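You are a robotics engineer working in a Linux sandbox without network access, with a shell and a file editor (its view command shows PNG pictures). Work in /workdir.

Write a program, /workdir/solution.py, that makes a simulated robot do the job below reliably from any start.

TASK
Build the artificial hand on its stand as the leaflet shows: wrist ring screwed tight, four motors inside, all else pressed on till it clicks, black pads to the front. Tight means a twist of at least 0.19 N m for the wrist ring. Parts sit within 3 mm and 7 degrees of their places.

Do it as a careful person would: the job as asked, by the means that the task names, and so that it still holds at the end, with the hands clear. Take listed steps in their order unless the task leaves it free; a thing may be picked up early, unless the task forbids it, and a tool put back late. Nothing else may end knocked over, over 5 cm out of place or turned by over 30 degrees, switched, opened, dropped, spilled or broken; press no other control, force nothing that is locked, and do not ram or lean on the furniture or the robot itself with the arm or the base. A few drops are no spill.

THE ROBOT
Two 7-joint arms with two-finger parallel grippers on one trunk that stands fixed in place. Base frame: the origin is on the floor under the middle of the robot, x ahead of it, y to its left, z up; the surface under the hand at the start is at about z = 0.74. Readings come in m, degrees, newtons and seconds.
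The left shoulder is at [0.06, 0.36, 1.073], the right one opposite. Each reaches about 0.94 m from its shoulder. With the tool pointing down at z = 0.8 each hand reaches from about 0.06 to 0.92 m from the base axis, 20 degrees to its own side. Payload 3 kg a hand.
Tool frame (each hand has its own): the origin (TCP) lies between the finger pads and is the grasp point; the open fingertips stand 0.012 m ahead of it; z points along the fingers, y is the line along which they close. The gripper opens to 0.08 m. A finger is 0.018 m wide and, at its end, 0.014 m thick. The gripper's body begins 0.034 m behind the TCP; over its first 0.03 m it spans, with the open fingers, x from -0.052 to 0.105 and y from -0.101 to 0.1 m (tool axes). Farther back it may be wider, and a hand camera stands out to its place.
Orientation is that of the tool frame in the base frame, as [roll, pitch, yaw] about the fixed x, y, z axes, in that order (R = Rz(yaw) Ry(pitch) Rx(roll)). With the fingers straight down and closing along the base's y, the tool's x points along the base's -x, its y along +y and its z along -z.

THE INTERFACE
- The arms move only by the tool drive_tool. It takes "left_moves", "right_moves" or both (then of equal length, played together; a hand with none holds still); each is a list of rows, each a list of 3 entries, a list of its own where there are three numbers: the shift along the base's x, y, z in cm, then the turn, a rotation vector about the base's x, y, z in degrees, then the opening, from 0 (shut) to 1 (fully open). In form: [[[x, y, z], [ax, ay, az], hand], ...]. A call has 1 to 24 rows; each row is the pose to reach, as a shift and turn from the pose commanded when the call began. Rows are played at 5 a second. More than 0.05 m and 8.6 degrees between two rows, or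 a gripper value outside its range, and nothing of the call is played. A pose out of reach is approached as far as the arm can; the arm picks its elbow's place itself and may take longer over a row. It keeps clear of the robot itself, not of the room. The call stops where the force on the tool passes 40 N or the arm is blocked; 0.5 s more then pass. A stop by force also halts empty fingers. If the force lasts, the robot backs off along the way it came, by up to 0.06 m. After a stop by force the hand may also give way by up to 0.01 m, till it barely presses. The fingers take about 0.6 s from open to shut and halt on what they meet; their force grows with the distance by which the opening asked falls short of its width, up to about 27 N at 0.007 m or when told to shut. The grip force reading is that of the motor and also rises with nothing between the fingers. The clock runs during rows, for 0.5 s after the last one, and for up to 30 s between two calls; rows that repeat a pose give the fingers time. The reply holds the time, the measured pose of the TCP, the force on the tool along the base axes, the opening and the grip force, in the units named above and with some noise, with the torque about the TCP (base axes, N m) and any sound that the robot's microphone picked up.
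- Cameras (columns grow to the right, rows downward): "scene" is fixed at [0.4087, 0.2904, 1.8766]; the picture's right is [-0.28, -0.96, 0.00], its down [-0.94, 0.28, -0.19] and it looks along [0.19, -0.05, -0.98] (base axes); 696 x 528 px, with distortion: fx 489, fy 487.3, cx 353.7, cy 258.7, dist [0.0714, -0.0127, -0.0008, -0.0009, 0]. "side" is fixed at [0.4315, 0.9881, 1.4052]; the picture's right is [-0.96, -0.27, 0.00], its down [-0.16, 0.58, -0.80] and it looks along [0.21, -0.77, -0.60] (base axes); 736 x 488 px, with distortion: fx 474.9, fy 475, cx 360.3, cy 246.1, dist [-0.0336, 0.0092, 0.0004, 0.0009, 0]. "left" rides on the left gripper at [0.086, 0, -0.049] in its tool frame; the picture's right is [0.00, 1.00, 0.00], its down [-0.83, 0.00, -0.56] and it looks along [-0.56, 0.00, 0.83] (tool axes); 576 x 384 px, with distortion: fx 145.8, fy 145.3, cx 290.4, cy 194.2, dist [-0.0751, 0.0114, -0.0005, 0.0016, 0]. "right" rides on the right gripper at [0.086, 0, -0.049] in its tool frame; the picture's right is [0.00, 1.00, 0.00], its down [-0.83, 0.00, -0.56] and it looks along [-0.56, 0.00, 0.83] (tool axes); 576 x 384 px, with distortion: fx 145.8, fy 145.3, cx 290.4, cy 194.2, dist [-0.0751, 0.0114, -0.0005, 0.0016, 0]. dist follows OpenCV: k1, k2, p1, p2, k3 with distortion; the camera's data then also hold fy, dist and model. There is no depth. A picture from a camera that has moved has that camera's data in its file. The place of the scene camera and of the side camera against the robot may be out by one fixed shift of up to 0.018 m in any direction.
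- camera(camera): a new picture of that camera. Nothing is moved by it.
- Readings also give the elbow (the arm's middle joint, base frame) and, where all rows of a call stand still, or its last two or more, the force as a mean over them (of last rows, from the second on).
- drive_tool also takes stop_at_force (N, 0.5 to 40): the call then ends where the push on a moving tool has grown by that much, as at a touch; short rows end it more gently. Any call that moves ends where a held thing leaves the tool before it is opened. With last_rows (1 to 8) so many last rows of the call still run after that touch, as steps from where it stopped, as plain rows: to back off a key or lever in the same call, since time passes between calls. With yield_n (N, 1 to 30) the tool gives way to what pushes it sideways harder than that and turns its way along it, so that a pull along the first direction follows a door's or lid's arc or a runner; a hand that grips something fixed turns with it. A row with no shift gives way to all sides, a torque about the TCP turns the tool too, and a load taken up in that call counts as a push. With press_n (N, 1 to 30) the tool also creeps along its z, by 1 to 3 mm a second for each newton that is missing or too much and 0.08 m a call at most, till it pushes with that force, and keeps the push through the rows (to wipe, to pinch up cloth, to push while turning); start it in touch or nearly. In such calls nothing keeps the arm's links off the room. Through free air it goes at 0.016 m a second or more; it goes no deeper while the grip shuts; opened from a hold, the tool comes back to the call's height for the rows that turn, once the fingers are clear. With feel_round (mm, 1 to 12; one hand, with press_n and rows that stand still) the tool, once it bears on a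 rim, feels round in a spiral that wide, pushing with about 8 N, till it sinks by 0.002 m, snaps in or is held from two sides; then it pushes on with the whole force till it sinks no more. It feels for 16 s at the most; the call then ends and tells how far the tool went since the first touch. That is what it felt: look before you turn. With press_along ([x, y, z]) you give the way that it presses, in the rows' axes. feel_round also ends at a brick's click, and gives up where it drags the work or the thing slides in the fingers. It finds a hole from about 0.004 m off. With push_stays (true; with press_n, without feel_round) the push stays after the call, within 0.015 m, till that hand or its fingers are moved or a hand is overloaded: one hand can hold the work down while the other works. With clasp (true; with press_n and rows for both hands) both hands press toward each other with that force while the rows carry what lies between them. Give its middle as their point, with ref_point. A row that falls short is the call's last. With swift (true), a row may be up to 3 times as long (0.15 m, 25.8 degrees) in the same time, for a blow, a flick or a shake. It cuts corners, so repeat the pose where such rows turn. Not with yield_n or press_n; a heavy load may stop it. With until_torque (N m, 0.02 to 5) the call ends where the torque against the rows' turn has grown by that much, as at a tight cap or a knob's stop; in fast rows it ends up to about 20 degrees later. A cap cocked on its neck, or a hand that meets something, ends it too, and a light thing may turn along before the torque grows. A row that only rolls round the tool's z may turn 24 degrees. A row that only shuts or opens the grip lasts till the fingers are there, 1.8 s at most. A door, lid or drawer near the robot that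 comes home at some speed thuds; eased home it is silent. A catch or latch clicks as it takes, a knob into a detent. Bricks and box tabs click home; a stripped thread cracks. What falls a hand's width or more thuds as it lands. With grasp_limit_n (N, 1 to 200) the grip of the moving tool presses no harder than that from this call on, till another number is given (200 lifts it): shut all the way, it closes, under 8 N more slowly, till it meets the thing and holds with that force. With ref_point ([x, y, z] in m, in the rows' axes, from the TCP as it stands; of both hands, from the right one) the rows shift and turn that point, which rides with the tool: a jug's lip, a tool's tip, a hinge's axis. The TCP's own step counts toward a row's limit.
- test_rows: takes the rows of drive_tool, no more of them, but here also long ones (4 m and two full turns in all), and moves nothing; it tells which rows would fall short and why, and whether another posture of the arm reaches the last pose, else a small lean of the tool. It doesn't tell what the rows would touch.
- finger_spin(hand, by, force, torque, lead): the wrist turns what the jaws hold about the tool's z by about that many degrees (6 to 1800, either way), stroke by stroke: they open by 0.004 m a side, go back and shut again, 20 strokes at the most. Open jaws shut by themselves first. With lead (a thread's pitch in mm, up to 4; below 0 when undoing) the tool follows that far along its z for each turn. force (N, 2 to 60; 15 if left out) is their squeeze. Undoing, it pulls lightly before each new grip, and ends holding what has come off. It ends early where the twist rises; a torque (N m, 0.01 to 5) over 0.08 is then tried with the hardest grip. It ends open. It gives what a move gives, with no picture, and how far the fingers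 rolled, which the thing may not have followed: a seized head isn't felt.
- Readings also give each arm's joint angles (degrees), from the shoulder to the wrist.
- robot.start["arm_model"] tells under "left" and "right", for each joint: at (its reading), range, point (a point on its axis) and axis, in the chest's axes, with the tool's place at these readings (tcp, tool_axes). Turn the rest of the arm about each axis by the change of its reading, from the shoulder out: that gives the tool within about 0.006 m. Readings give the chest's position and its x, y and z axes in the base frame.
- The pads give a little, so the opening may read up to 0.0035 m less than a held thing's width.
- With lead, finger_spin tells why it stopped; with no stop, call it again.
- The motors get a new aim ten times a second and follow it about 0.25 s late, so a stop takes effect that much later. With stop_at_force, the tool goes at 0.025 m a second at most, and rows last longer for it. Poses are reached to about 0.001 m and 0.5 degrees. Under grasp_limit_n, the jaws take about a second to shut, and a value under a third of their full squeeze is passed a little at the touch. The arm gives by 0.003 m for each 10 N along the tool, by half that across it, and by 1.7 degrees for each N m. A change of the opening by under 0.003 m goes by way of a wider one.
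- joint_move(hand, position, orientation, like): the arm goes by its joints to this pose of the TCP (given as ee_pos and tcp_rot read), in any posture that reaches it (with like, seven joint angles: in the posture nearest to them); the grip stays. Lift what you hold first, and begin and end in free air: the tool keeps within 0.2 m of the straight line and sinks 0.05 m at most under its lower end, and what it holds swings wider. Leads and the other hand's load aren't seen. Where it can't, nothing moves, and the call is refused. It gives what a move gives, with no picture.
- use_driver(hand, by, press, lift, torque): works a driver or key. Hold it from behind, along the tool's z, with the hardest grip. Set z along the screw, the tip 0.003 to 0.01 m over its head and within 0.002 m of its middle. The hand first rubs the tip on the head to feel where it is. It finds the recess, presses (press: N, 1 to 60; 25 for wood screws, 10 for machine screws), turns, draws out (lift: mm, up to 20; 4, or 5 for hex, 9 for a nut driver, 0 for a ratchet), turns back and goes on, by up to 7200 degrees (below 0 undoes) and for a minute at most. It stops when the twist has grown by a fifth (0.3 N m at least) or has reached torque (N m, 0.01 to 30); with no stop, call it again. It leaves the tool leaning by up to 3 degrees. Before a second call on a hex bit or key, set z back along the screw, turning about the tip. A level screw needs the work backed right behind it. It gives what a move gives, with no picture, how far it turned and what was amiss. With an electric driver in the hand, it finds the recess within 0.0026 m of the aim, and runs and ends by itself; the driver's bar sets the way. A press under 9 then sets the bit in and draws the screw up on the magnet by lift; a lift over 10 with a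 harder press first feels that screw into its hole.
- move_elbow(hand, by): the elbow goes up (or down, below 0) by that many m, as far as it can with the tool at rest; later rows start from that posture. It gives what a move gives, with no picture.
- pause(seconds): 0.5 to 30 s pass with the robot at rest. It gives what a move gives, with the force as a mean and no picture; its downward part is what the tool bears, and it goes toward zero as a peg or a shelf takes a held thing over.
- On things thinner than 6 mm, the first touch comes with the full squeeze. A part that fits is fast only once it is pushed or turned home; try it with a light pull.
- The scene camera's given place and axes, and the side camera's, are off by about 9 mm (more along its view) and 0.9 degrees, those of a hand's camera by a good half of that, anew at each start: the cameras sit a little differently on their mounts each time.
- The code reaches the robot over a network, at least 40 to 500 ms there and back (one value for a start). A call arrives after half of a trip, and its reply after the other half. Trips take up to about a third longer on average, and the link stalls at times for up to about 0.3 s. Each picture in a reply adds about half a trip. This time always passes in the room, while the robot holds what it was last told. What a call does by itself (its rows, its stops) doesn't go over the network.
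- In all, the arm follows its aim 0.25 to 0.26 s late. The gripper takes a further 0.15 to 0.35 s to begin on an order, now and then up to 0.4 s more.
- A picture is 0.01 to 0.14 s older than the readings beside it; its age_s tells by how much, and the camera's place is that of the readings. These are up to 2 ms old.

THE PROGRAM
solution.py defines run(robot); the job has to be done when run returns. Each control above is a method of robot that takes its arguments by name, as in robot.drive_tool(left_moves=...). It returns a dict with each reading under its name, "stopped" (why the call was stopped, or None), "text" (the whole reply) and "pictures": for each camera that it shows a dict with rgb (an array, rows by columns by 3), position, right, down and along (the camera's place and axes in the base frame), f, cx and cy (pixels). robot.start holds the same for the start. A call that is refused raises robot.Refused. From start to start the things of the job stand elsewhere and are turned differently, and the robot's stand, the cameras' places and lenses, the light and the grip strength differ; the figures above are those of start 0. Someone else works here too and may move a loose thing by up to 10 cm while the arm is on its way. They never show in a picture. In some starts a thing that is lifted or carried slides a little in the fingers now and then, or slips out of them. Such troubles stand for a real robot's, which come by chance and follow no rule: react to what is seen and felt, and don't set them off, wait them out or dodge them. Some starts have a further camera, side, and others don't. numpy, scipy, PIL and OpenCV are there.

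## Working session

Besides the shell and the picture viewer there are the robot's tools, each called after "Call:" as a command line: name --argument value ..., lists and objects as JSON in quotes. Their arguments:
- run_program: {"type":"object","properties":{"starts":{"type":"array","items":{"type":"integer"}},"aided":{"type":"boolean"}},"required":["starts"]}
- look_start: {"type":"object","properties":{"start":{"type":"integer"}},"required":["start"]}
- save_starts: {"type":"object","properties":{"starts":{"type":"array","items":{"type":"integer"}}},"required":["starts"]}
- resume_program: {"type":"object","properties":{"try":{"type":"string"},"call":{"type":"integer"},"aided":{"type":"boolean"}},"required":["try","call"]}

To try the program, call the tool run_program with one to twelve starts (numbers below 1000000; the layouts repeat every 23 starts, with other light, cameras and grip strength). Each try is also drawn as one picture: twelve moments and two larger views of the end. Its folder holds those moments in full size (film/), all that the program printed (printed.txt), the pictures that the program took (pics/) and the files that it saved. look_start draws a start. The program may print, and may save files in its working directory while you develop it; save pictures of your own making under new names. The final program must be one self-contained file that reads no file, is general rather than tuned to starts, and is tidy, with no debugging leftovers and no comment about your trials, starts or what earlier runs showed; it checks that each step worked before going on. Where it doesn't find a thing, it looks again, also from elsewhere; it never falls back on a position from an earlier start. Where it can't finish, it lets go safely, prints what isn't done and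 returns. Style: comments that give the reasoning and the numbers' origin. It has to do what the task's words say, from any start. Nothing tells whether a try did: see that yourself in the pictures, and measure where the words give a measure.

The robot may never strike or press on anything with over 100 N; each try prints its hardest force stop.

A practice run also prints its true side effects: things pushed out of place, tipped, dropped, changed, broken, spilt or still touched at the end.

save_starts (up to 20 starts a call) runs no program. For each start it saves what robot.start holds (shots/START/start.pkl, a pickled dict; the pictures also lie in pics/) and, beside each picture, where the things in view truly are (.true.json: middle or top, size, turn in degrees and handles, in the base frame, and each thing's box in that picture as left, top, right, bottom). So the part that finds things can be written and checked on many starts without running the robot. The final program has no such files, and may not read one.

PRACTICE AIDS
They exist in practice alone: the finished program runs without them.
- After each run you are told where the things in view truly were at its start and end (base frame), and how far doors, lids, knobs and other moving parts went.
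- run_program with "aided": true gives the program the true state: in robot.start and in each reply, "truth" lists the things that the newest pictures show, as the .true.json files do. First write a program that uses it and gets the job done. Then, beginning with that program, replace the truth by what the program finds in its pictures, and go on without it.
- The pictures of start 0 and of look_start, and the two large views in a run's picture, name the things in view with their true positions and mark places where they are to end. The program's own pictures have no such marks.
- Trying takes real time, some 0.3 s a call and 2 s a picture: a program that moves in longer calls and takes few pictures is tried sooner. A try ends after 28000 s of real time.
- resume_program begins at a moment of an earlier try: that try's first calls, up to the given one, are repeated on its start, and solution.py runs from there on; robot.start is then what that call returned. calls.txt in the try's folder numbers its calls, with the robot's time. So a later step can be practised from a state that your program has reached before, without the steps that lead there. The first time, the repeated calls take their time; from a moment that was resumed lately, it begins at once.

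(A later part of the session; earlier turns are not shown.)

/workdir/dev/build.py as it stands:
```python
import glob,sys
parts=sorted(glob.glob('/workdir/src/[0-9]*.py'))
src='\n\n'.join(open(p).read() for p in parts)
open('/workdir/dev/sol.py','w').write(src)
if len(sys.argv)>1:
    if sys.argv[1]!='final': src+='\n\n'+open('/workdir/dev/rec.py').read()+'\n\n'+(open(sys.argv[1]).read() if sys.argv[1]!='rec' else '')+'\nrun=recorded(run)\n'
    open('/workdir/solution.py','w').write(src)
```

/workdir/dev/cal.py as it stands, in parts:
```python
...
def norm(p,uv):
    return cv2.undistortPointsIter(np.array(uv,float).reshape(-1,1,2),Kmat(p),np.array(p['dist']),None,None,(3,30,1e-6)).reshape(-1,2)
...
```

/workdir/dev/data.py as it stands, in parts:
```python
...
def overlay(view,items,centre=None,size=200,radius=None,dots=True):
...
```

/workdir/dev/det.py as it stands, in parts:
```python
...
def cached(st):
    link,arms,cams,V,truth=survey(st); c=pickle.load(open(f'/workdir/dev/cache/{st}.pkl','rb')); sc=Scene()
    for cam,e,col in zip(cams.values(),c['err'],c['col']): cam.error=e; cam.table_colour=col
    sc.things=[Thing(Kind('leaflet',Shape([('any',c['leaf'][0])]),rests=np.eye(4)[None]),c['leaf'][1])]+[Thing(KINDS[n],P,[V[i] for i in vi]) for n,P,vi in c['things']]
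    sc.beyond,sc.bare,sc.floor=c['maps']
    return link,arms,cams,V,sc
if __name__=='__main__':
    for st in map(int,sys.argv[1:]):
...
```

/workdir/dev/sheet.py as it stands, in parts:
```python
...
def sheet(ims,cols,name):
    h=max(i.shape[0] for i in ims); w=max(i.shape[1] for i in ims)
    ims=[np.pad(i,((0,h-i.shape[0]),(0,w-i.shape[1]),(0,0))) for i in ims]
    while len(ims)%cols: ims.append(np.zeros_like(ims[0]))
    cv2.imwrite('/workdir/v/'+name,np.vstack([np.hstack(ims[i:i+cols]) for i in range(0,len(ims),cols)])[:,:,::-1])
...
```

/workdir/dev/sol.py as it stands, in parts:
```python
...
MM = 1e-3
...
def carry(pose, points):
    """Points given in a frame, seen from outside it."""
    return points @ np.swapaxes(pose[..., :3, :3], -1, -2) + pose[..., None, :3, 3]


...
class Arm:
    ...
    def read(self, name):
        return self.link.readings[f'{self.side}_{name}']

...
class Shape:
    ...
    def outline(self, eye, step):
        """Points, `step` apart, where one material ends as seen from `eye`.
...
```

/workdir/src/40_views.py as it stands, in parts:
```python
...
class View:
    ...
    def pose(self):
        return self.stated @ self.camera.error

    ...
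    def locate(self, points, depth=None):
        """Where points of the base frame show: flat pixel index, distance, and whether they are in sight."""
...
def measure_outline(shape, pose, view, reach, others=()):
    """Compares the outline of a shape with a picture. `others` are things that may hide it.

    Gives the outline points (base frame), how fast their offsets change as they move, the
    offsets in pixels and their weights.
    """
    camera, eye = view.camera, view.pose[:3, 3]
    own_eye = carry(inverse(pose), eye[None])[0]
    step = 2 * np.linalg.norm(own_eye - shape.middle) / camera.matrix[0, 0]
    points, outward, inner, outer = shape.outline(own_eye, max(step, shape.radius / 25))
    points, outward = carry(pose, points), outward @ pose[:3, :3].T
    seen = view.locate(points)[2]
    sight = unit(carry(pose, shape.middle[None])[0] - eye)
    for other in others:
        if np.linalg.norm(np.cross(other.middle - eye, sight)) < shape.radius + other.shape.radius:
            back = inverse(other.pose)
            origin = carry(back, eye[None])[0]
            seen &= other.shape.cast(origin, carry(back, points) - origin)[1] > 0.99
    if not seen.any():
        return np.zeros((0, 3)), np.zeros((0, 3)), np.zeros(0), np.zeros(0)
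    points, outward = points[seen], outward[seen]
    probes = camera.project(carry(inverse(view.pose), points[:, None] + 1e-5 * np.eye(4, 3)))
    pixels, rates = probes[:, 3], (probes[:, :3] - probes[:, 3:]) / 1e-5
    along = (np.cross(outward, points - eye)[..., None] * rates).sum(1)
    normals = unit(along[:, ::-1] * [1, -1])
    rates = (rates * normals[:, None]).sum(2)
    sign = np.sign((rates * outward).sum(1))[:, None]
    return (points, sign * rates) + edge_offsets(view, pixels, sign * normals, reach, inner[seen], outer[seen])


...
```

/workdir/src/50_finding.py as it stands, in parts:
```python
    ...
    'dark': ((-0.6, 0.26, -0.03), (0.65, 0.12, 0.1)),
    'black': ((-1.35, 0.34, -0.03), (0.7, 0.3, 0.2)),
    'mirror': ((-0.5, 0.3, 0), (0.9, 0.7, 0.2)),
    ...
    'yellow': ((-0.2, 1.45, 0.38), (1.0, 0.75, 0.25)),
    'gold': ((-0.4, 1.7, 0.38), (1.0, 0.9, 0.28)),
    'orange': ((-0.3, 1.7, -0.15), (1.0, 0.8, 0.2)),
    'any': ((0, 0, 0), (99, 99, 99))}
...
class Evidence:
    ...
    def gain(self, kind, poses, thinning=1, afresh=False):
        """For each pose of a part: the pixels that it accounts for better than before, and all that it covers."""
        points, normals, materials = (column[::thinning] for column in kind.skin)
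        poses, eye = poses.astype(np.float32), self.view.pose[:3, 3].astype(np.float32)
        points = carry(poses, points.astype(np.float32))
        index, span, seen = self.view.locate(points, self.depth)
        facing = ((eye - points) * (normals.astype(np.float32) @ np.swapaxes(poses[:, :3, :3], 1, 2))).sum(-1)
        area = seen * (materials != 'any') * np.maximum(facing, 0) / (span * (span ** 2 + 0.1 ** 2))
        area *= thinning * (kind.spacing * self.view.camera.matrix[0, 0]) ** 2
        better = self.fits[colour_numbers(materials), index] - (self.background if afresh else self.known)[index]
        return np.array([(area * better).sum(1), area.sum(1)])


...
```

Call:
run_program --starts '[13,14,15,16,17,18,19,20,21,22]' --aided true

```text
start 13: the program ran to its end; ended at 85 s after 52 calls; force stops 0; side effects: none; picture: runs/019_start13/film.png
truly, at the start (base frame, m): finger motor middle [0.77, 0.508, 0.757], turned 117.0 degrees; finger motor middle [0.713, 0.475, 0.759], turned -94.0 degrees; finger motor middle [0.71, 0.429, 0.759], turned -94.0 degrees; finger motor middle [0.708, 0.383, 0.759], turned -94.0 degrees; wrist ring middle [0.724, 0.274, 0.75], turned -57.0 degrees; hand palm middle [0.58, 0.217, 0.777], turned -14.0 degrees; knuckle bar middle [0.839, 0.2, 0.758], turned 85.0 degrees; finger link middle [0.833, 0.439, 0.765], turned -72.0 degrees; fingertip middle [0.689, 0.18, 0.762], turned -140.0 degrees; finger link middle [0.901, 0.59, 0.765], turned 159.0 degrees; fingertip middle [0.832, 0.039, 0.762], turned 119.0 degrees; finger link middle [0.56, 0.614, 0.765], turned 34.0 degrees; fingertip middle [0.637, 0.017, 0.762], turned -10.0 degrees; finger link middle [0.755, 0.195, 0.765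], turned 87.0 degrees; fingertip middle [0.71, -0.088, 0.762], turned -176.0 degrees; thumb link middle [0.551, 0.497, 0.762], turned -44.0 degrees
truly, at the end (base frame, m): finger motor middle [0.77, 0.508, 0.757], turned 117.0 degrees; finger motor middle [0.713, 0.475, 0.759], turned -94.0 degrees; finger motor middle [0.71, 0.429, 0.759], turned -94.0 degrees; finger motor middle [0.708, 0.383, 0.759], turned -94.0 degrees; wrist ring middle [0.724, 0.274, 0.75], turned -57.0 degrees; hand palm middle [0.58, 0.217, 0.777], turned -14.0 degrees; knuckle bar middle [0.839, 0.2, 0.758], turned 85.0 degrees; finger link middle [0.833, 0.439, 0.765], turned -72.0 degrees; fingertip middle [0.689, 0.18, 0.762], turned -140.0 degrees; finger link middle [0.901, 0.59, 0.765], turned 159.0 degrees; fingertip middle [0.832, 0.039, 0.762], turned 119.0 degrees; finger link middle [0.56, 0.614, 0.765], turned 34.0 degrees; fingertip middle [0.637, 0.017, 0.762], turned -10.0 degrees; finger link middle [0.755, 0.195, 0.765], turned 87.0 degrees; fingertip middle [0.71, -0.088, 0.762], turned -176.0 degrees; thumb link middle [0.551, 0.497, 0.762], turned -44.0 degrees
84.6
real s 83 cpu 0

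start 14: the program ran to its end; ended at 84 s after 52 calls; force stops 0; side effects: none; picture: runs/019_start14/film.png
truly, at the start (base frame, m): finger motor middle [0.741, 0.573, 0.757], turned 58.0 degrees; finger motor middle [0.835, 0.51, 0.759], turned -64.0 degrees; finger motor middle [0.856, 0.469, 0.759], turned -64.0 degrees; finger motor middle [0.876, 0.427, 0.759], turned -64.0 degrees; wrist ring middle [0.722, 0.274, 0.75], turned 153.0 degrees; hand palm middle [0.842, 0.158, 0.777], turned 158.0 degrees; knuckle bar middle [0.59, 0.045, 0.758], turned 12.0 degrees; finger link middle [0.549, 0.297, 0.765], turned -146.0 degrees; fingertip middle [0.672, 0.061, 0.762], turned -108.0 degrees; finger link middle [0.673, 0.131, 0.765], turned 71.0 degrees; fingertip middle [0.802, -0.103, 0.762], turned -107.0 degrees; finger link middle [0.635, 0.182, 0.765], turned -2.0 degrees; fingertip middle [0.542, -0.044, 0.762], turned 134.0 degrees; finger link middle [0.664, 0.628, 0.765], turned -14.0 degrees; fingertip middle [0.554, -0.143, 0.762], turned -80.0 degrees; thumb link middle [0.606, 0.127, 0.762], turned 89.0 degrees
truly, at the end (base frame, m): finger motor middle [0.741, 0.573, 0.757], turned 58.0 degrees; finger motor middle [0.835, 0.51, 0.759], turned -64.0 degrees; finger motor middle [0.856, 0.469, 0.759], turned -64.0 degrees; finger motor middle [0.876, 0.427, 0.759], turned -64.0 degrees; wrist ring middle [0.722, 0.274, 0.75], turned 153.0 degrees; hand palm middle [0.842, 0.158, 0.777], turned 158.0 degrees; knuckle bar middle [0.59, 0.045, 0.758], turned 12.0 degrees; finger link middle [0.549, 0.297, 0.765], turned -146.0 degrees; fingertip middle [0.672, 0.061, 0.762], turned -108.0 degrees; finger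 link middle [0.673, 0.131, 0.765], turned 71.0 degrees; fingertip middle [0.802, -0.103, 0.762], turned -107.0 degrees; finger link middle [0.635, 0.182, 0.765], turned -2.0 degrees; fingertip middle [0.542, -0.044, 0.762], turned 134.0 degrees; finger link middle [0.664, 0.628, 0.765], turned -14.0 degrees; fingertip middle [0.554, -0.143, 0.762], turned -80.0 degrees; thumb link middle [0.606, 0.127, 0.762], turned 89.0 degrees
!! left [0.79  0.08  0.875] None 0.005258326730053936 [0.9, 51.4, 26.4, 81.6, -39.5, 35.8, -145.5]
83.2
real s 89 cpu 0

start 15: the program ran to its end; ended at 86 s after 52 calls; force stops 0; side effects: none; picture: runs/019_start15/film.png
truly, at the start (base frame, m): finger motor middle [0.878, 0.587, 0.757], turned -147.0 degrees; finger motor middle [0.76, 0.473, 0.759], turned -90.0 degrees; finger motor middle [0.76, 0.427, 0.759], turned -90.0 degrees; finger motor middle [0.76, 0.381, 0.759], turned -90.0 degrees; wrist ring middle [0.832, 0.313, 0.75], turned -93.0 degrees; hand palm middle [0.948, 0.37, 0.777], turned -95.0 degrees; knuckle bar middle [0.656, 0.036, 0.758], turned 173.0 degrees; finger link middle [0.784, 0.219, 0.765], turned 42.0 degrees; fingertip middle [0.64, 0.153, 0.762], turned -77.0 degrees; finger link middle [0.697, 0.501, 0.765], turned -150.0 degrees; fingertip middle [0.702, -0.228, 0.762], turned 133.0 degrees; finger link middle [0.595, 0.182, 0.765], turned -29.0 degrees; fingertip middle [0.724, -0.078, 0.762], turned -137.0 degrees; finger link middle [0.687, 0.613, 0.765], turned -174.0 degrees; fingertip middle [0.741, -0.137, 0.762], turned -23.0 degrees; thumb link middle [0.696, 0.429, 0.762], turned 131.0 degrees
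truly, at the end (base frame, m): finger motor middle [0.878, 0.587, 0.757], turned -147.0 degrees; finger motor middle [0.76, 0.473, 0.759], turned -90.0 degrees; finger motor middle [0.76, 0.427, 0.759], turned -90.0 degrees; finger motor middle [0.76, 0.381, 0.759], turned -90.0 degrees; wrist ring middle [0.832, 0.313, 0.75], turned -93.0 degrees; hand palm middle [0.948, 0.37, 0.777], turned -95.0 degrees; knuckle bar middle [0.656, 0.036, 0.758], turned 173.0 degrees; finger link middle [0.784, 0.219, 0.765], turned 42.0 degrees; fingertip middle [0.64, 0.153, 0.762], turned -77.0 degrees; finger link middle [0.697, 0.501, 0.765], turned -150.0 degrees; fingertip middle [0.702, -0.228, 0.762], turned 133.0 degrees; finger link middle [0.595, 0.182, 0.765], turned -29.0 degrees; fingertip middle [0.724, -0.078, 0.762], turned -137.0 degrees; finger link middle [0.687, 0.613, 0.765], turned -174.0 degrees; fingertip middle [0.741, -0.137, 0.762], turned -23.0 degrees; thumb link middle [0.696, 0.429, 0.762], turned 131.0 degrees
86.0
real s 87 cpu 0

start 16: the program ran to its end; ended at 78 s after 52 calls; force stops 0; side effects: none; picture: runs/019_start16/film.png
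truly, at the start (base frame, m): finger motor middle [0.737, 0.567, 0.759], turned -67.0 degrees; finger motor middle [0.755, 0.524, 0.759], turned -67.0 degrees; finger motor middle [0.772, 0.482, 0.759], turned -67.0 degrees; finger motor middle [0.724, 0.333, 0.757], turned 105.0 degrees; wrist ring middle [0.671, 0.3, 0.75], turned 102.0 degrees; hand palm middle [0.676, 0.181, 0.777], turned 84.0 degrees; knuckle bar middle [0.809, -0.004, 0.758], turned 128.0 degrees; finger link middle [0.553, 0.5, 0.765], turned 118.0 degrees; fingertip middle [0.572, 0.005, 0.762], turned 144.0 degrees; finger link middle [0.885, 0.33, 0.765], turned -84.0 degrees; fingertip middle [0.752, 0.112, 0.774], turned 177.0 degrees; finger link middle [0.55, 0.143, 0.765], turned -52.0 degrees; fingertip middle [0.661, -0.001, 0.762], turned 90.0 degrees; finger link middle [0.833, 0.304, 0.765], turned 89.0 degrees; fingertip middle [0.689, -0.276, 0.749], turned 81.0 degrees; thumb link middle [0.781, 0.371, 0.762], turned 110.0 degrees
truly, at the end (base frame, m): finger motor middle [0.737, 0.567, 0.759], turned -67.0 degrees; finger motor middle [0.755, 0.524, 0.759], turned -67.0 degrees; finger motor middle [0.772, 0.482, 0.759], turned -67.0 degrees; finger motor middle [0.724, 0.333, 0.757], turned 105.0 degrees; wrist ring middle [0.671, 0.3, 0.75], turned 102.0 degrees; hand palm middle [0.676, 0.181, 0.777], turned 84.0 degrees; knuckle bar middle [0.809, -0.004, 0.758], turned 128.0 degrees; finger link middle [0.553, 0.5, 0.765], turned 118.0 degrees; fingertip middle [0.572, 0.005, 0.762], turned 144.0 degrees; finger link middle [0.885, 0.33, 0.765], turned -84.0 degrees; fingertip middle [0.752, 0.112, 0.774], turned 177.0 degrees; finger link middle [0.55, 0.143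, 0.765], turned -52.0 degrees; fingertip middle [0.661, -0.001, 0.762], turned 90.0 degrees; finger link middle [0.833, 0.304, 0.765], turned 89.0 degrees; fingertip middle [0.689, -0.276, 0.749], turned 81.0 degrees; thumb link middle [0.781, 0.371, 0.762], turned 110.0 degrees
!! left [0.6   0.1   0.875] None 0.0044068129073061395 [21.1, 25.0, 4.9, 115.4, -3.7, 39.9, 8.4]
77.5
real s 80 cpu 0

start 17: the program ran to its end; ended at 92 s after 52 calls; force stops 0; side effects: none; picture: runs/019_start17/film.png
truly, at the start (base frame, m): finger motor middle [0.716, 0.624, 0.757], turned 108.0 degrees; finger motor middle [0.786, 0.554, 0.759], turned -83.0 degrees; finger motor middle [0.791, 0.508, 0.759], turned -83.0 degrees; finger motor middle [0.797, 0.462, 0.759], turned -83.0 degrees; wrist ring middle [0.823, 0.305, 0.75], turned -173.0 degrees; hand palm middle [0.888, 0.186, 0.777], turned 73.0 degrees; knuckle bar middle [0.652, 0.149, 0.758], turned -169.0 degrees; finger link middle [0.723, 0.662, 0.75], turned -151.0 degrees; fingertip middle [0.719, -0.37, 0.762], turned -138.0 degrees; finger link middle [0.66, 0.628, 0.765], turned 25.0 degrees; fingertip middle [0.755, -0.307, 0.762], turned 146.0 degrees; finger link middle [0.601, 0.627, 0.765], turned 168.0 degrees; fingertip middle [0.614, -0.238, 0.762], turned 20.0 degrees; finger link middle [0.703, 0.3, 0.765], turned -66.0 degrees; fingertip middle [0.614, -0.194, 0.762], turned -98.0 degrees; thumb link middle [0.704, 0.082, 0.762], turned -111.0 degrees
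truly, at the end (base frame, m): finger motor middle [0.716, 0.624, 0.757], turned 108.0 degrees; finger motor middle [0.786, 0.554, 0.759], turned -83.0 degrees; finger motor middle [0.791, 0.508, 0.759], turned -83.0 degrees; finger motor middle [0.797, 0.462, 0.759], turned -83.0 degrees; wrist ring middle [0.823, 0.305, 0.75], turned -173.0 degrees; hand palm middle [0.888, 0.186, 0.777], turned 73.0 degrees; knuckle bar middle [0.652, 0.149, 0.758], turned -169.0 degrees; finger link middle [0.723, 0.662, 0.75], turned -151.0 degrees; fingertip middle [0.719, -0.37, 0.762], turned -138.0 degrees; finger link middle [0.66, 0.628, 0.765], turned 25.0 degrees; fingertip middle [0.755, -0.307, 0.762], turned 146.0 degrees; finger link middle [0.601, 0.627, 0.765], turned 168.0 degrees; fingertip middle [0.614, -0.238, 0.762], turned 20.0 degrees; finger link middle [0.703, 0.3, 0.765], turned -66.0 degrees; fingertip middle [0.614, -0.194, 0.762], turned -98.0 degrees; thumb link middle [0.704, 0.082, 0.762], turned -111.0 degrees
!! right [ 0.6   -0.31   0.875] None 0.004910193478876383 [6.0, 16.8, -0.9, 128.0, 0.5, 35.5, 24.8]
91.7
real s 94 cpu 0

start 18: the program ran to its end; ended at 74 s after 52 calls; force stops 0; side effects: none; picture: runs/019_start18/film.png
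truly, at the start (base frame, m): finger motor middle [0.764, 0.493, 0.759], turned -95.0 degrees; finger motor middle [0.76, 0.447, 0.759], turned -95.0 degrees; finger motor middle [0.756, 0.401, 0.759], turned -95.0 degrees; finger motor middle [0.698, 0.318, 0.757], turned 173.0 degrees; wrist ring middle [0.588, 0.192, 0.75], turned 82.0 degrees; hand palm middle [0.804, 0.188, 0.777], turned 122.0 degrees; knuckle bar middle [0.685, -0.01, 0.758], turned 27.0 degrees; finger link middle [0.617, 0.58, 0.765], turned -37.0 degrees; fingertip middle [0.745, -0.173, 0.762], turned -123.0 degrees; finger link middle [0.834, 0.303, 0.765], turned -73.0 degrees; fingertip middle [0.748, -0.099, 0.762], turned -1.0 degrees; finger link middle [0.837, 0.385, 0.75], turned -111.0 degrees; fingertip middle [0.555, -0.164, 0.762], turned -167.0 degrees; finger link middle [0.657, 0.126, 0.765], turned 99.0 degrees; fingertip middle [0.865, -0.145, 0.762], turned 21.0 degrees; thumb link middle [0.855, 0.428, 0.762], turned -109.0 degrees
truly, at the end (base frame, m): finger motor middle [0.764, 0.493, 0.759], turned -95.0 degrees; finger motor middle [0.76, 0.447, 0.759], turned -95.0 degrees; finger motor middle [0.756, 0.401, 0.759], turned -95.0 degrees; finger motor middle [0.698, 0.318, 0.757], turned 173.0 degrees; wrist ring middle [0.588, 0.192, 0.75], turned 82.0 degrees; hand palm middle [0.804, 0.188, 0.777], turned 122.0 degrees; knuckle bar middle [0.685, -0.01, 0.758], turned 27.0 degrees; finger link middle [0.617, 0.58, 0.765], turned -37.0 degrees; fingertip middle [0.745, -0.173, 0.762], turned -123.0 degrees; finger link middle [0.834, 0.303, 0.765], turned -73.0 degrees; fingertip middle [0.748, -0.099, 0.762], turned -1.0 degrees; finger link middle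 [0.837, 0.385, 0.75], turned -111.0 degrees; fingertip middle [0.555, -0.164, 0.762], turned -167.0 degrees; finger link middle [0.657, 0.126, 0.765], turned 99.0 degrees; fingertip middle [0.865, -0.145, 0.762], turned 21.0 degrees; thumb link middle [0.855, 0.428, 0.762], turned -109.0 degrees
!! left [0.6   0.62  0.875] None 0.004523273151159449 [-10.1, 25.1, -16.4, 116.5, 10.7, 40.0, -13.4]
74.3
real s 78 cpu 0

start 19: the program ran to its end; ended at 83 s after 52 calls; force stops 0; side effects: none; picture: runs/019_start19/film.png
truly, at the start (base frame, m): finger motor middle [0.762, 0.581, 0.759], turned -92.0 degrees; finger motor middle [0.761, 0.535, 0.759], turned -92.0 degrees; finger motor middle [0.76, 0.489, 0.759], turned -92.0 degrees; finger motor middle [0.801, 0.292, 0.757], turned 148.0 degrees; wrist ring middle [0.639, 0.271, 0.75], turned -16.0 degrees; hand palm middle [0.535, 0.376, 0.777], turned 93.0 degrees; knuckle bar middle [0.761, 0.042, 0.758], turned 168.0 degrees; finger link middle [0.877, 0.534, 0.765], turned -103.0 degrees; fingertip middle [0.575, 0.227, 0.762], turned -36.0 degrees; finger link middle [0.839, 0.668, 0.765], turned 69.0 degrees; fingertip middle [0.586, 0.087, 0.762], turned -163.0 degrees; finger link middle [0.6, 0.545, 0.775], turned 137.0 degrees; fingertip middle [0.787, -0.134, 0.762], turned -135.0 degrees; finger link middle [0.686, 0.536, 0.765], turned 92.0 degrees; fingertip middle [0.772, -0.057, 0.762], turned -62.0 degrees; thumb link middle [0.618, 0.016, 0.762], turned -124.0 degrees
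truly, at the end (base frame, m): finger motor middle [0.762, 0.581, 0.759], turned -92.0 degrees; finger motor middle [0.761, 0.535, 0.759], turned -92.0 degrees; finger motor middle [0.76, 0.489, 0.759], turned -92.0 degrees; finger motor middle [0.801, 0.292, 0.757], turned 148.0 degrees; wrist ring middle [0.639, 0.271, 0.75], turned -16.0 degrees; hand palm middle [0.535, 0.376, 0.777], turned 93.0 degrees; knuckle bar middle [0.761, 0.042, 0.758], turned 168.0 degrees; finger link middle [0.877, 0.534, 0.765], turned -103.0 degrees; fingertip middle [0.575, 0.227, 0.762], turned -36.0 degrees; finger link middle [0.839, 0.668, 0.765], turned 69.0 degrees; fingertip middle [0.586, 0.087, 0.762], turned -163.0 degrees; finger link middle [0.6, 0.545, 0.775], turned 137.0 degrees; fingertip middle [0.787, -0.134, 0.762], turned -135.0 degrees; finger link middle [0.686, 0.536, 0.765], turned 92.0 degrees; fingertip middle [0.772, -0.057, 0.762], turned -62.0 degrees; thumb link middle [0.618, 0.016, 0.762], turned -124.0 degrees
82.6
real s 74 cpu 0

start 20: the program ran to its end; ended at 80 s after 52 calls; force stops 0; side effects: none; picture: runs/019_start20/film.png
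truly, at the start (base frame, m): finger motor middle [0.802, 0.593, 0.759], turned -98.0 degrees; finger motor middle [0.795, 0.548, 0.759], turned -98.0 degrees; finger motor middle [0.788, 0.502, 0.759], turned -98.0 degrees; finger motor middle [0.782, 0.457, 0.759], turned -98.0 degrees; wrist ring middle [0.757, 0.244, 0.75], turned 98.0 degrees; hand palm middle [0.55, 0.113, 0.777], turned -90.0 degrees; knuckle bar middle [0.773, 0.34, 0.758], turned 126.0 degrees; finger link middle [0.864, 0.258, 0.765], turned -45.0 degrees; fingertip middle [0.771, 0.13, 0.774], turned 115.0 degrees; finger link middle [0.706, 0.576, 0.765], turned 10.0 degrees; fingertip middle [0.802, 0.016, 0.762], turned 129.0 degrees; finger link middle [0.55, 0.259, 0.765], turned -74.0 degrees; fingertip middle [0.695, -0.126, 0.762], turned -104.0 degrees; finger link middle [0.868, 0.158, 0.765], turned 1.0 degrees; fingertip middle [0.668, 0.038, 0.762], turned 85.0 degrees; thumb link middle [0.655, 0.161, 0.762], turned 113.0 degrees
truly, at the end (base frame, m): finger motor middle [0.802, 0.593, 0.759], turned -98.0 degrees; finger motor middle [0.795, 0.548, 0.759], turned -98.0 degrees; finger motor middle [0.788, 0.502, 0.759], turned -98.0 degrees; finger motor middle [0.782, 0.457, 0.759], turned -98.0 degrees; wrist ring middle [0.757, 0.244, 0.75], turned 98.0 degrees; hand palm middle [0.55, 0.113, 0.777], turned -90.0 degrees; knuckle bar middle [0.773, 0.34, 0.758], turned 126.0 degrees; finger link middle [0.864, 0.258, 0.765], turned -45.0 degrees; fingertip middle [0.771, 0.13, 0.774], turned 115.0 degrees; finger link middle [0.706, 0.576, 0.765], turned 10.0 degrees; fingertip middle [0.802, 0.016, 0.762], turned 129.0 degrees; finger link middle [0.55, 0.259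, 0.765], turned -74.0 degrees; fingertip middle [0.695, -0.126, 0.762], turned -104.0 degrees; finger link middle [0.868, 0.158, 0.765], turned 1.0 degrees; fingertip middle [0.668, 0.038, 0.762], turned 85.0 degrees; thumb link middle [0.655, 0.161, 0.762], turned 113.0 degrees
!! right [ 0.79  -0.06   0.875] None 0.004104875150354744 [-0.9, 52.6, 31.0, 80.6, -44.6, 38.1, -142.0]
79.3
real s 78 cpu 0

start 21: the program ran to its end; ended at 96 s after 52 calls; force stops 0; side effects: none; picture: runs/019_start21/film.png
truly, at the start (base frame, m): finger motor middle [0.774, 0.587, 0.759], turned -75.0 degrees; finger motor middle [0.786, 0.542, 0.759], turned -75.0 degrees; finger motor middle [0.798, 0.498, 0.759], turned -75.0 degrees; finger motor middle [0.773, 0.319, 0.757], turned -90.0 degrees; wrist ring middle [0.669, 0.221, 0.75], turned -151.0 degrees; hand palm middle [0.552, 0.099, 0.777], turned 142.0 degrees; knuckle bar middle [0.684, 0.084, 0.758], turned -126.0 degrees; finger link middle [0.643, 0.63, 0.765], turned -90.0 degrees; fingertip middle [0.803, -0.095, 0.762], turned -155.0 degrees; finger link middle [0.567, 0.454, 0.765], turned 157.0 degrees; fingertip middle [0.807, -0.03, 0.762], turned -90.0 degrees; finger link middle [0.767, 0.384, 0.765], turned 25.0 degrees; fingertip middle [0.757, -0.11, 0.762], turned 170.0 degrees; finger link middle [0.815, 0.348, 0.765], turned -38.0 degrees; fingertip middle [0.548, -0.232, 0.751], turned 97.0 degrees; thumb link middle [0.74, 0.26, 0.762], turned 20.0 degrees
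truly, at the end (base frame, m): finger motor middle [0.774, 0.587, 0.759], turned -75.0 degrees; finger motor middle [0.786, 0.542, 0.759], turned -75.0 degrees; finger motor middle [0.798, 0.498, 0.759], turned -75.0 degrees; finger motor middle [0.773, 0.319, 0.757], turned -90.0 degrees; wrist ring middle [0.669, 0.221, 0.75], turned -151.0 degrees; hand palm middle [0.552, 0.099, 0.777], turned 142.0 degrees; knuckle bar middle [0.684, 0.084, 0.758], turned -126.0 degrees; finger link middle [0.643, 0.63, 0.765], turned -90.0 degrees; fingertip middle [0.803, -0.095, 0.762], turned -155.0 degrees; finger link middle [0.567, 0.454, 0.765], turned 157.0 degrees; fingertip middle [0.807, -0.03, 0.762], turned -90.0 degrees; finger link middle [0.767, 0.384, 0.765], turned 25.0 degrees; fingertip middle [0.757, -0.11, 0.762], turned 170.0 degrees; finger link middle [0.815, 0.348, 0.765], turned -38.0 degrees; fingertip middle [0.548, -0.232, 0.751], turned 97.0 degrees; thumb link middle [0.74, 0.26, 0.762], turned 20.0 degrees
95.3
real s 84 cpu 0

start 22: the program ran to its end; ended at 85 s after 52 calls; force stops 0; side effects: none; picture: runs/019_start22/film.png
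truly, at the start (base frame, m): finger motor middle [0.822, 0.544, 0.757], turned -61.0 degrees; finger motor middle [0.745, 0.487, 0.759], turned -87.0 degrees; finger motor middle [0.748, 0.442, 0.759], turned -87.0 degrees; finger motor middle [0.751, 0.396, 0.759], turned -87.0 degrees; wrist ring middle [0.819, 0.274, 0.75], turned 96.0 degrees; hand palm middle [0.549, 0.402, 0.777], turned -90.0 degrees; knuckle bar middle [0.752, -0.092, 0.758], turned 155.0 degrees; finger link middle [0.768, 0.641, 0.765], turned -172.0 degrees; fingertip middle [0.707, -0.118, 0.749], turned 15.0 degrees; finger link middle [0.686, 0.336, 0.765], turned 170.0 degrees; fingertip middle [0.888, -0.213, 0.762], turned 42.0 degrees; finger link middle [0.542, 0.15, 0.765], turned -48.0 degrees; fingertip middle [0.594, 0.166, 0.762], turned 152.0 degrees; finger link middle [0.81, 0.464, 0.765], turned -175.0 degrees; fingertip middle [0.715, -0.22, 0.762], turned -141.0 degrees; thumb link middle [0.697, 0.255, 0.762], turned 100.0 degrees
truly, at the end (base frame, m): finger motor middle [0.822, 0.544, 0.757], turned -61.0 degrees; finger motor middle [0.745, 0.487, 0.759], turned -87.0 degrees; finger motor middle [0.748, 0.442, 0.759], turned -87.0 degrees; finger motor middle [0.751, 0.396, 0.759], turned -87.0 degrees; wrist ring middle [0.819, 0.274, 0.75], turned 96.0 degrees; hand palm middle [0.549, 0.402, 0.777], turned -90.0 degrees; knuckle bar middle [0.752, -0.092, 0.758], turned 155.0 degrees; finger link middle [0.768, 0.641, 0.765], turned -172.0 degrees; fingertip middle [0.707, -0.118, 0.749], turned 15.0 degrees; finger link middle [0.686, 0.336, 0.765], turned 170.0 degrees; fingertip middle [0.888, -0.213, 0.762], turned 42.0 degrees; finger link middle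 [0.542, 0.15, 0.765], turned -48.0 degrees; fingertip middle [0.594, 0.166, 0.762], turned 152.0 degrees; finger link middle [0.81, 0.464, 0.765], turned -175.0 degrees; fingertip middle [0.715, -0.22, 0.762], turned -141.0 degrees; thumb link middle [0.697, 0.255, 0.762], turned 100.0 degrees
84.6
real s 79 cpu 0
```

```bash
cd /workdir; python - <<'E'
import re
p='src/50_finding.py'; s=open(p).read()
s=s.replace("""    'black': ((-1.35, 0.34, -0.03), (0.7, 0.3, 0.2)),""","""    'black': ((-1.25, 0.34, -0.03), (0.85, 0.35, 0.2)),""")
s=s.replace("""    'gold': ((-0.4, 1.7, 0.38), (1.0, 0.9, 0.28)),
    'orange': ((-0.3, 1.7, -0.15), (1.0, 0.8, 0.2)),""","""    'gold': ((-0.3, 1.6, 0.33), (1.0, 0.85, 0.25)),
    'orange': ((-0.2, 1.6, -0.02), (1.0, 0.6, 0.15)),""")
s=s.replace("return np.array([(area * better).sum(1), area.sum(1)])","return np.array([(area * better).sum(1), area @ np.where(materials == 'mirror', 0.2, 1)])")
open(p,'w').write(s)
p='src/40_views.py'; s=open(p).read()
s=s.replace("""    points, outward, inner, outer = shape.outline(own_eye, max(step, shape.radius / 25))
    points, outward = carry(pose, points), outward @ pose[:3, :3].T
    seen = view.locate(points)[2]
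""","""    points, outward, inner, outer = shape.outline(own_eye, max(step, shape.radius / 25))
    sunk = (inner == 'mirror') & (points[:, 2] < 11 * MM)  # a motor's foot may be hidden in a rack
    points, outward = carry(pose, points), outward @ pose[:3, :3].T
    seen = view.locate(points)[2] & ~sunk
""")
open(p,'w').write(s)
E
python dev/build.py; cd dev; export OMP_NUM_THREADS=1; (python det.py 0 1 2 3 4 5 6 7 8 9 10 11 > /tmp/a.txt 2>&1 &  python det.py 12 13 14 15 16 17 18 19 20 21 22 > /tmp/b.txt 2>&1; wait); cat /tmp/a.txt /tmp/b.txt | cut -c1-520
```

```text
0 20 s weakest motor 0.27 0.53 best false stand 0.20 0.15 margin 1.30 finger link check -0.09 leaf 0.432 []
1 19 s weakest thumb link 0.25 0.68 best false finger link 0.14 0.28 margin 1.01 finger link check -0.12 leaf 0.434 ['MISSING palm', 'COUNT palm']
2 20 s weakest motor 0.17 0.49 best false fingertip 0.25 0.23 margin 0.36 thumb link check -0.12 leaf 0.436 []
3 20 s weakest motor 0.22 0.47 best false fingertip 0.18 0.25 margin 1.37 finger link check -0.11 leaf 0.434 []
4 21 s weakest fingertip 0.15 0.36 best false motor 0.45 0.29 margin 1.02 fingertip check -0.18 leaf 0.424 ['knuckle bar [0.787, -0.297, 0.758] d[ 7.  -4.8  0.4] yaw2 tilt0/0', 'finger link [0.544, 0.582, 0.765] d[78.8 34.2  0. ] yaw38 tilt0/0', 'fingertip [0.726, -0.13, 0.762] d[67.8 67.5  0. ] yaw-37 tilt0/0', 'MISSING thumb link', 'COUNT battery', 'COUNT thumb link', 'COUNT finger link']
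5 20 s weakest motor 0.17 0.54 best false motor 0.12 0.47 margin 1.08 thumb link check -0.10 leaf 0.436 ['motor [0.76, 0.431, 0.759] d[ 1.  45.3 -0.4] yaw0 tilt0/0', 'finger link [0.55, 0.409, 0.765] d[ 2.2 -0.4  0. ] yaw179 tilt0/0', 'COUNT motor']
6 20 s weakest motor 0.22 0.59 best false motor 0.83 0.20 margin 1.27 finger link check -0.09 leaf 0.434 ['knuckle bar [0.683, 0.01, 0.758] d[ 2.6 -0.1  0.4] yaw-179 tilt0/0']
7 20 s weakest motor 0.32 0.60 best false stand 0.26 0.16 margin 1.15 finger link check -0.08 leaf 0.432 []
8 19 s weakest motor 0.23 0.57 best false fingertip 0.06 0.29 margin 1.29 thumb link check -0.12 leaf 0.432 []
9 18 s weakest motor 0.27 0.68 best false knuckle bar 0.09 0.22 margin 1.11 thumb tip check -0.23 leaf 0.432 []
10 19 s weakest motor 0.25 0.63 best false finger link 0.05 0.68 margin 1.00 thumb tip check -0.16 leaf 0.432 ['finger link [0.725, 0.11, 0.777] d[-58.1  77.  -12. ] yaw-52 tilt0/0', 'COUNT finger link']
11 19 s weakest motor 0.28 0.57 best false knuckle bar 0.18 0.16 margin 1.27 finger link check -0.06 leaf 0.434 []
12 20 s weakest motor 0.19 0.50 best false knuckle bar 0.12 0.15 margin 1.13 finger link check -0.10 leaf 0.434 []
13 19 s weakest motor 0.24 0.59 best false finger link 0.10 0.29 margin 1.22 finger link check -0.16 leaf 0.434 []
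14 20 s weakest finger link 0.20 0.41 best false finger link 0.07 0.27 margin 0.37 finger link check -0.15 leaf 0.432 ['finger link [0.673, 0.131, 0.765] d[-38.8  51.9   0. ] yaw-73 tilt0/0', 'fingertip [0.542, -0.044, 0.762] d[ 11.2 -98.7   0. ] yaw145 tilt0/0']
15 20 s weakest motor 0.22 0.72 best false finger link 0.09 0.32 margin 1.17 finger link check -0.06 leaf 0.434 []
16 20 s weakest motor 0.25 0.65 best false fingertip 0.20 0.35 margin 1.18 finger link check -0.17 leaf 0.434 ['fingertip [0.752, 0.112, 0.774] d[ -91.3 -113.1  -12. ] yaw-87 tilt0/0', 'COUNT fingertip']
17 21 s weakest motor 0.17 0.55 best false fingertip 0.23 0.24 margin 0.85 finger link check -0.10 leaf 0.436 ['finger link [0.66, 0.628, 0.765] d[-1.   0.9  0. ] yaw-180 tilt0/0']
18 20 s weakest knuckle bar 0.38 0.40 best false fingertip 0.17 0.34 margin 1.04 finger link check -0.06 leaf 0.436 []
19 20 s weakest motor 0.24 0.66 best false finger link 0.26 0.29 margin 1.17 thumb link check -0.07 leaf 0.436 ['finger link [0.839, 0.668, 0.765] d[-0.5  0.8  0. ] yaw88 tilt0/0']
20 20 s weakest palm 0.30 0.41 best false finger link 0.07 0.33 margin 0.87 finger link check -0.07 leaf 0.434 ['fingertip [0.771, 0.13, 0.774] d[ 97.4  27.7 -11.5] yaw-115 tilt6/0', 'finger link [0.706, 0.576, 0.765] d[-156.1 -316.5    0. ] yaw-85 tilt0/0', 'fingertip [0.802, 0.016, 0.762] d[-134.    22.3    0. ] yaw-43 tilt0/0', 'finger link [0.868, 0.158, 0.765] d[ -4.3 100.3   0. ] yaw-45 tilt0/0', 'COUNT finger link']
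21 18 s weakest motor 0.21 0.65 best false fingertip 0.29 0.20 margin 1.02 fingertip check -0.10 leaf 0.434 ['finger link [0.767, 0.384, 0.765] d[ 47.7 -36.9   0. ] yaw-62 tilt0/0', 'fingertip [0.548, -0.232, 0.751] d[209.4 121.6  11. ] yaw74 tilt0/97']
22 19 s weakest motor 0.23 0.74 best false fingertip 0.04 0.64 margin 1.14 finger link check -0.08 leaf 0.434 []
```

```bash
cd /workdir/dev; cat > show.py <<'E'
from det import *
def views_at(V,c,n=6):
    r=[]
    for i,v in enumerate(V):
        _,sp,seen=v.locate(np.array(c)[None])
        if seen[0]: r.append((sp[0],i))
    return sorted(r)[:n]
def show(cases,name='a.png',n=7,size=150,radius=0.04):
    ims=[]
    for st,c in cases:
        link,arms,cams,V,sc=cached(st); row=[]
        for sp,i in views_at(V,c,n):
            im=overlay(V[i],[(t.shape,t.pose) for t in sc.things[1:] if np.linalg.norm(t.middle-c)<0.03],centre=c,size=size,radius=radius); cv2.putText(im,f'{st} v{i} {sp:.2f}',(2,12),0,0.4,(255,255,0),1); row.append(im)
        ims+=row+[np.zeros((size,size,3),np.uint8)]*(n-len(row))
    sheet(ims,n,name)
if __name__=='__main__': show(eval(sys.argv[1]))
E
python show.py "[(4,(0.787,-0.297,0.758)),(4,(0.544,0.582,0.765)),(14,(0.673,0.131,0.765)),(14,(0.542,-0.044,0.762)),(21,(0.767,0.384,0.765)),(21,(0.548,-0.232,0.751)),(20,(0.706,0.576,0.765)),(20,(0.802,0.016,0.762))]"
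```

```text
(no output)
```

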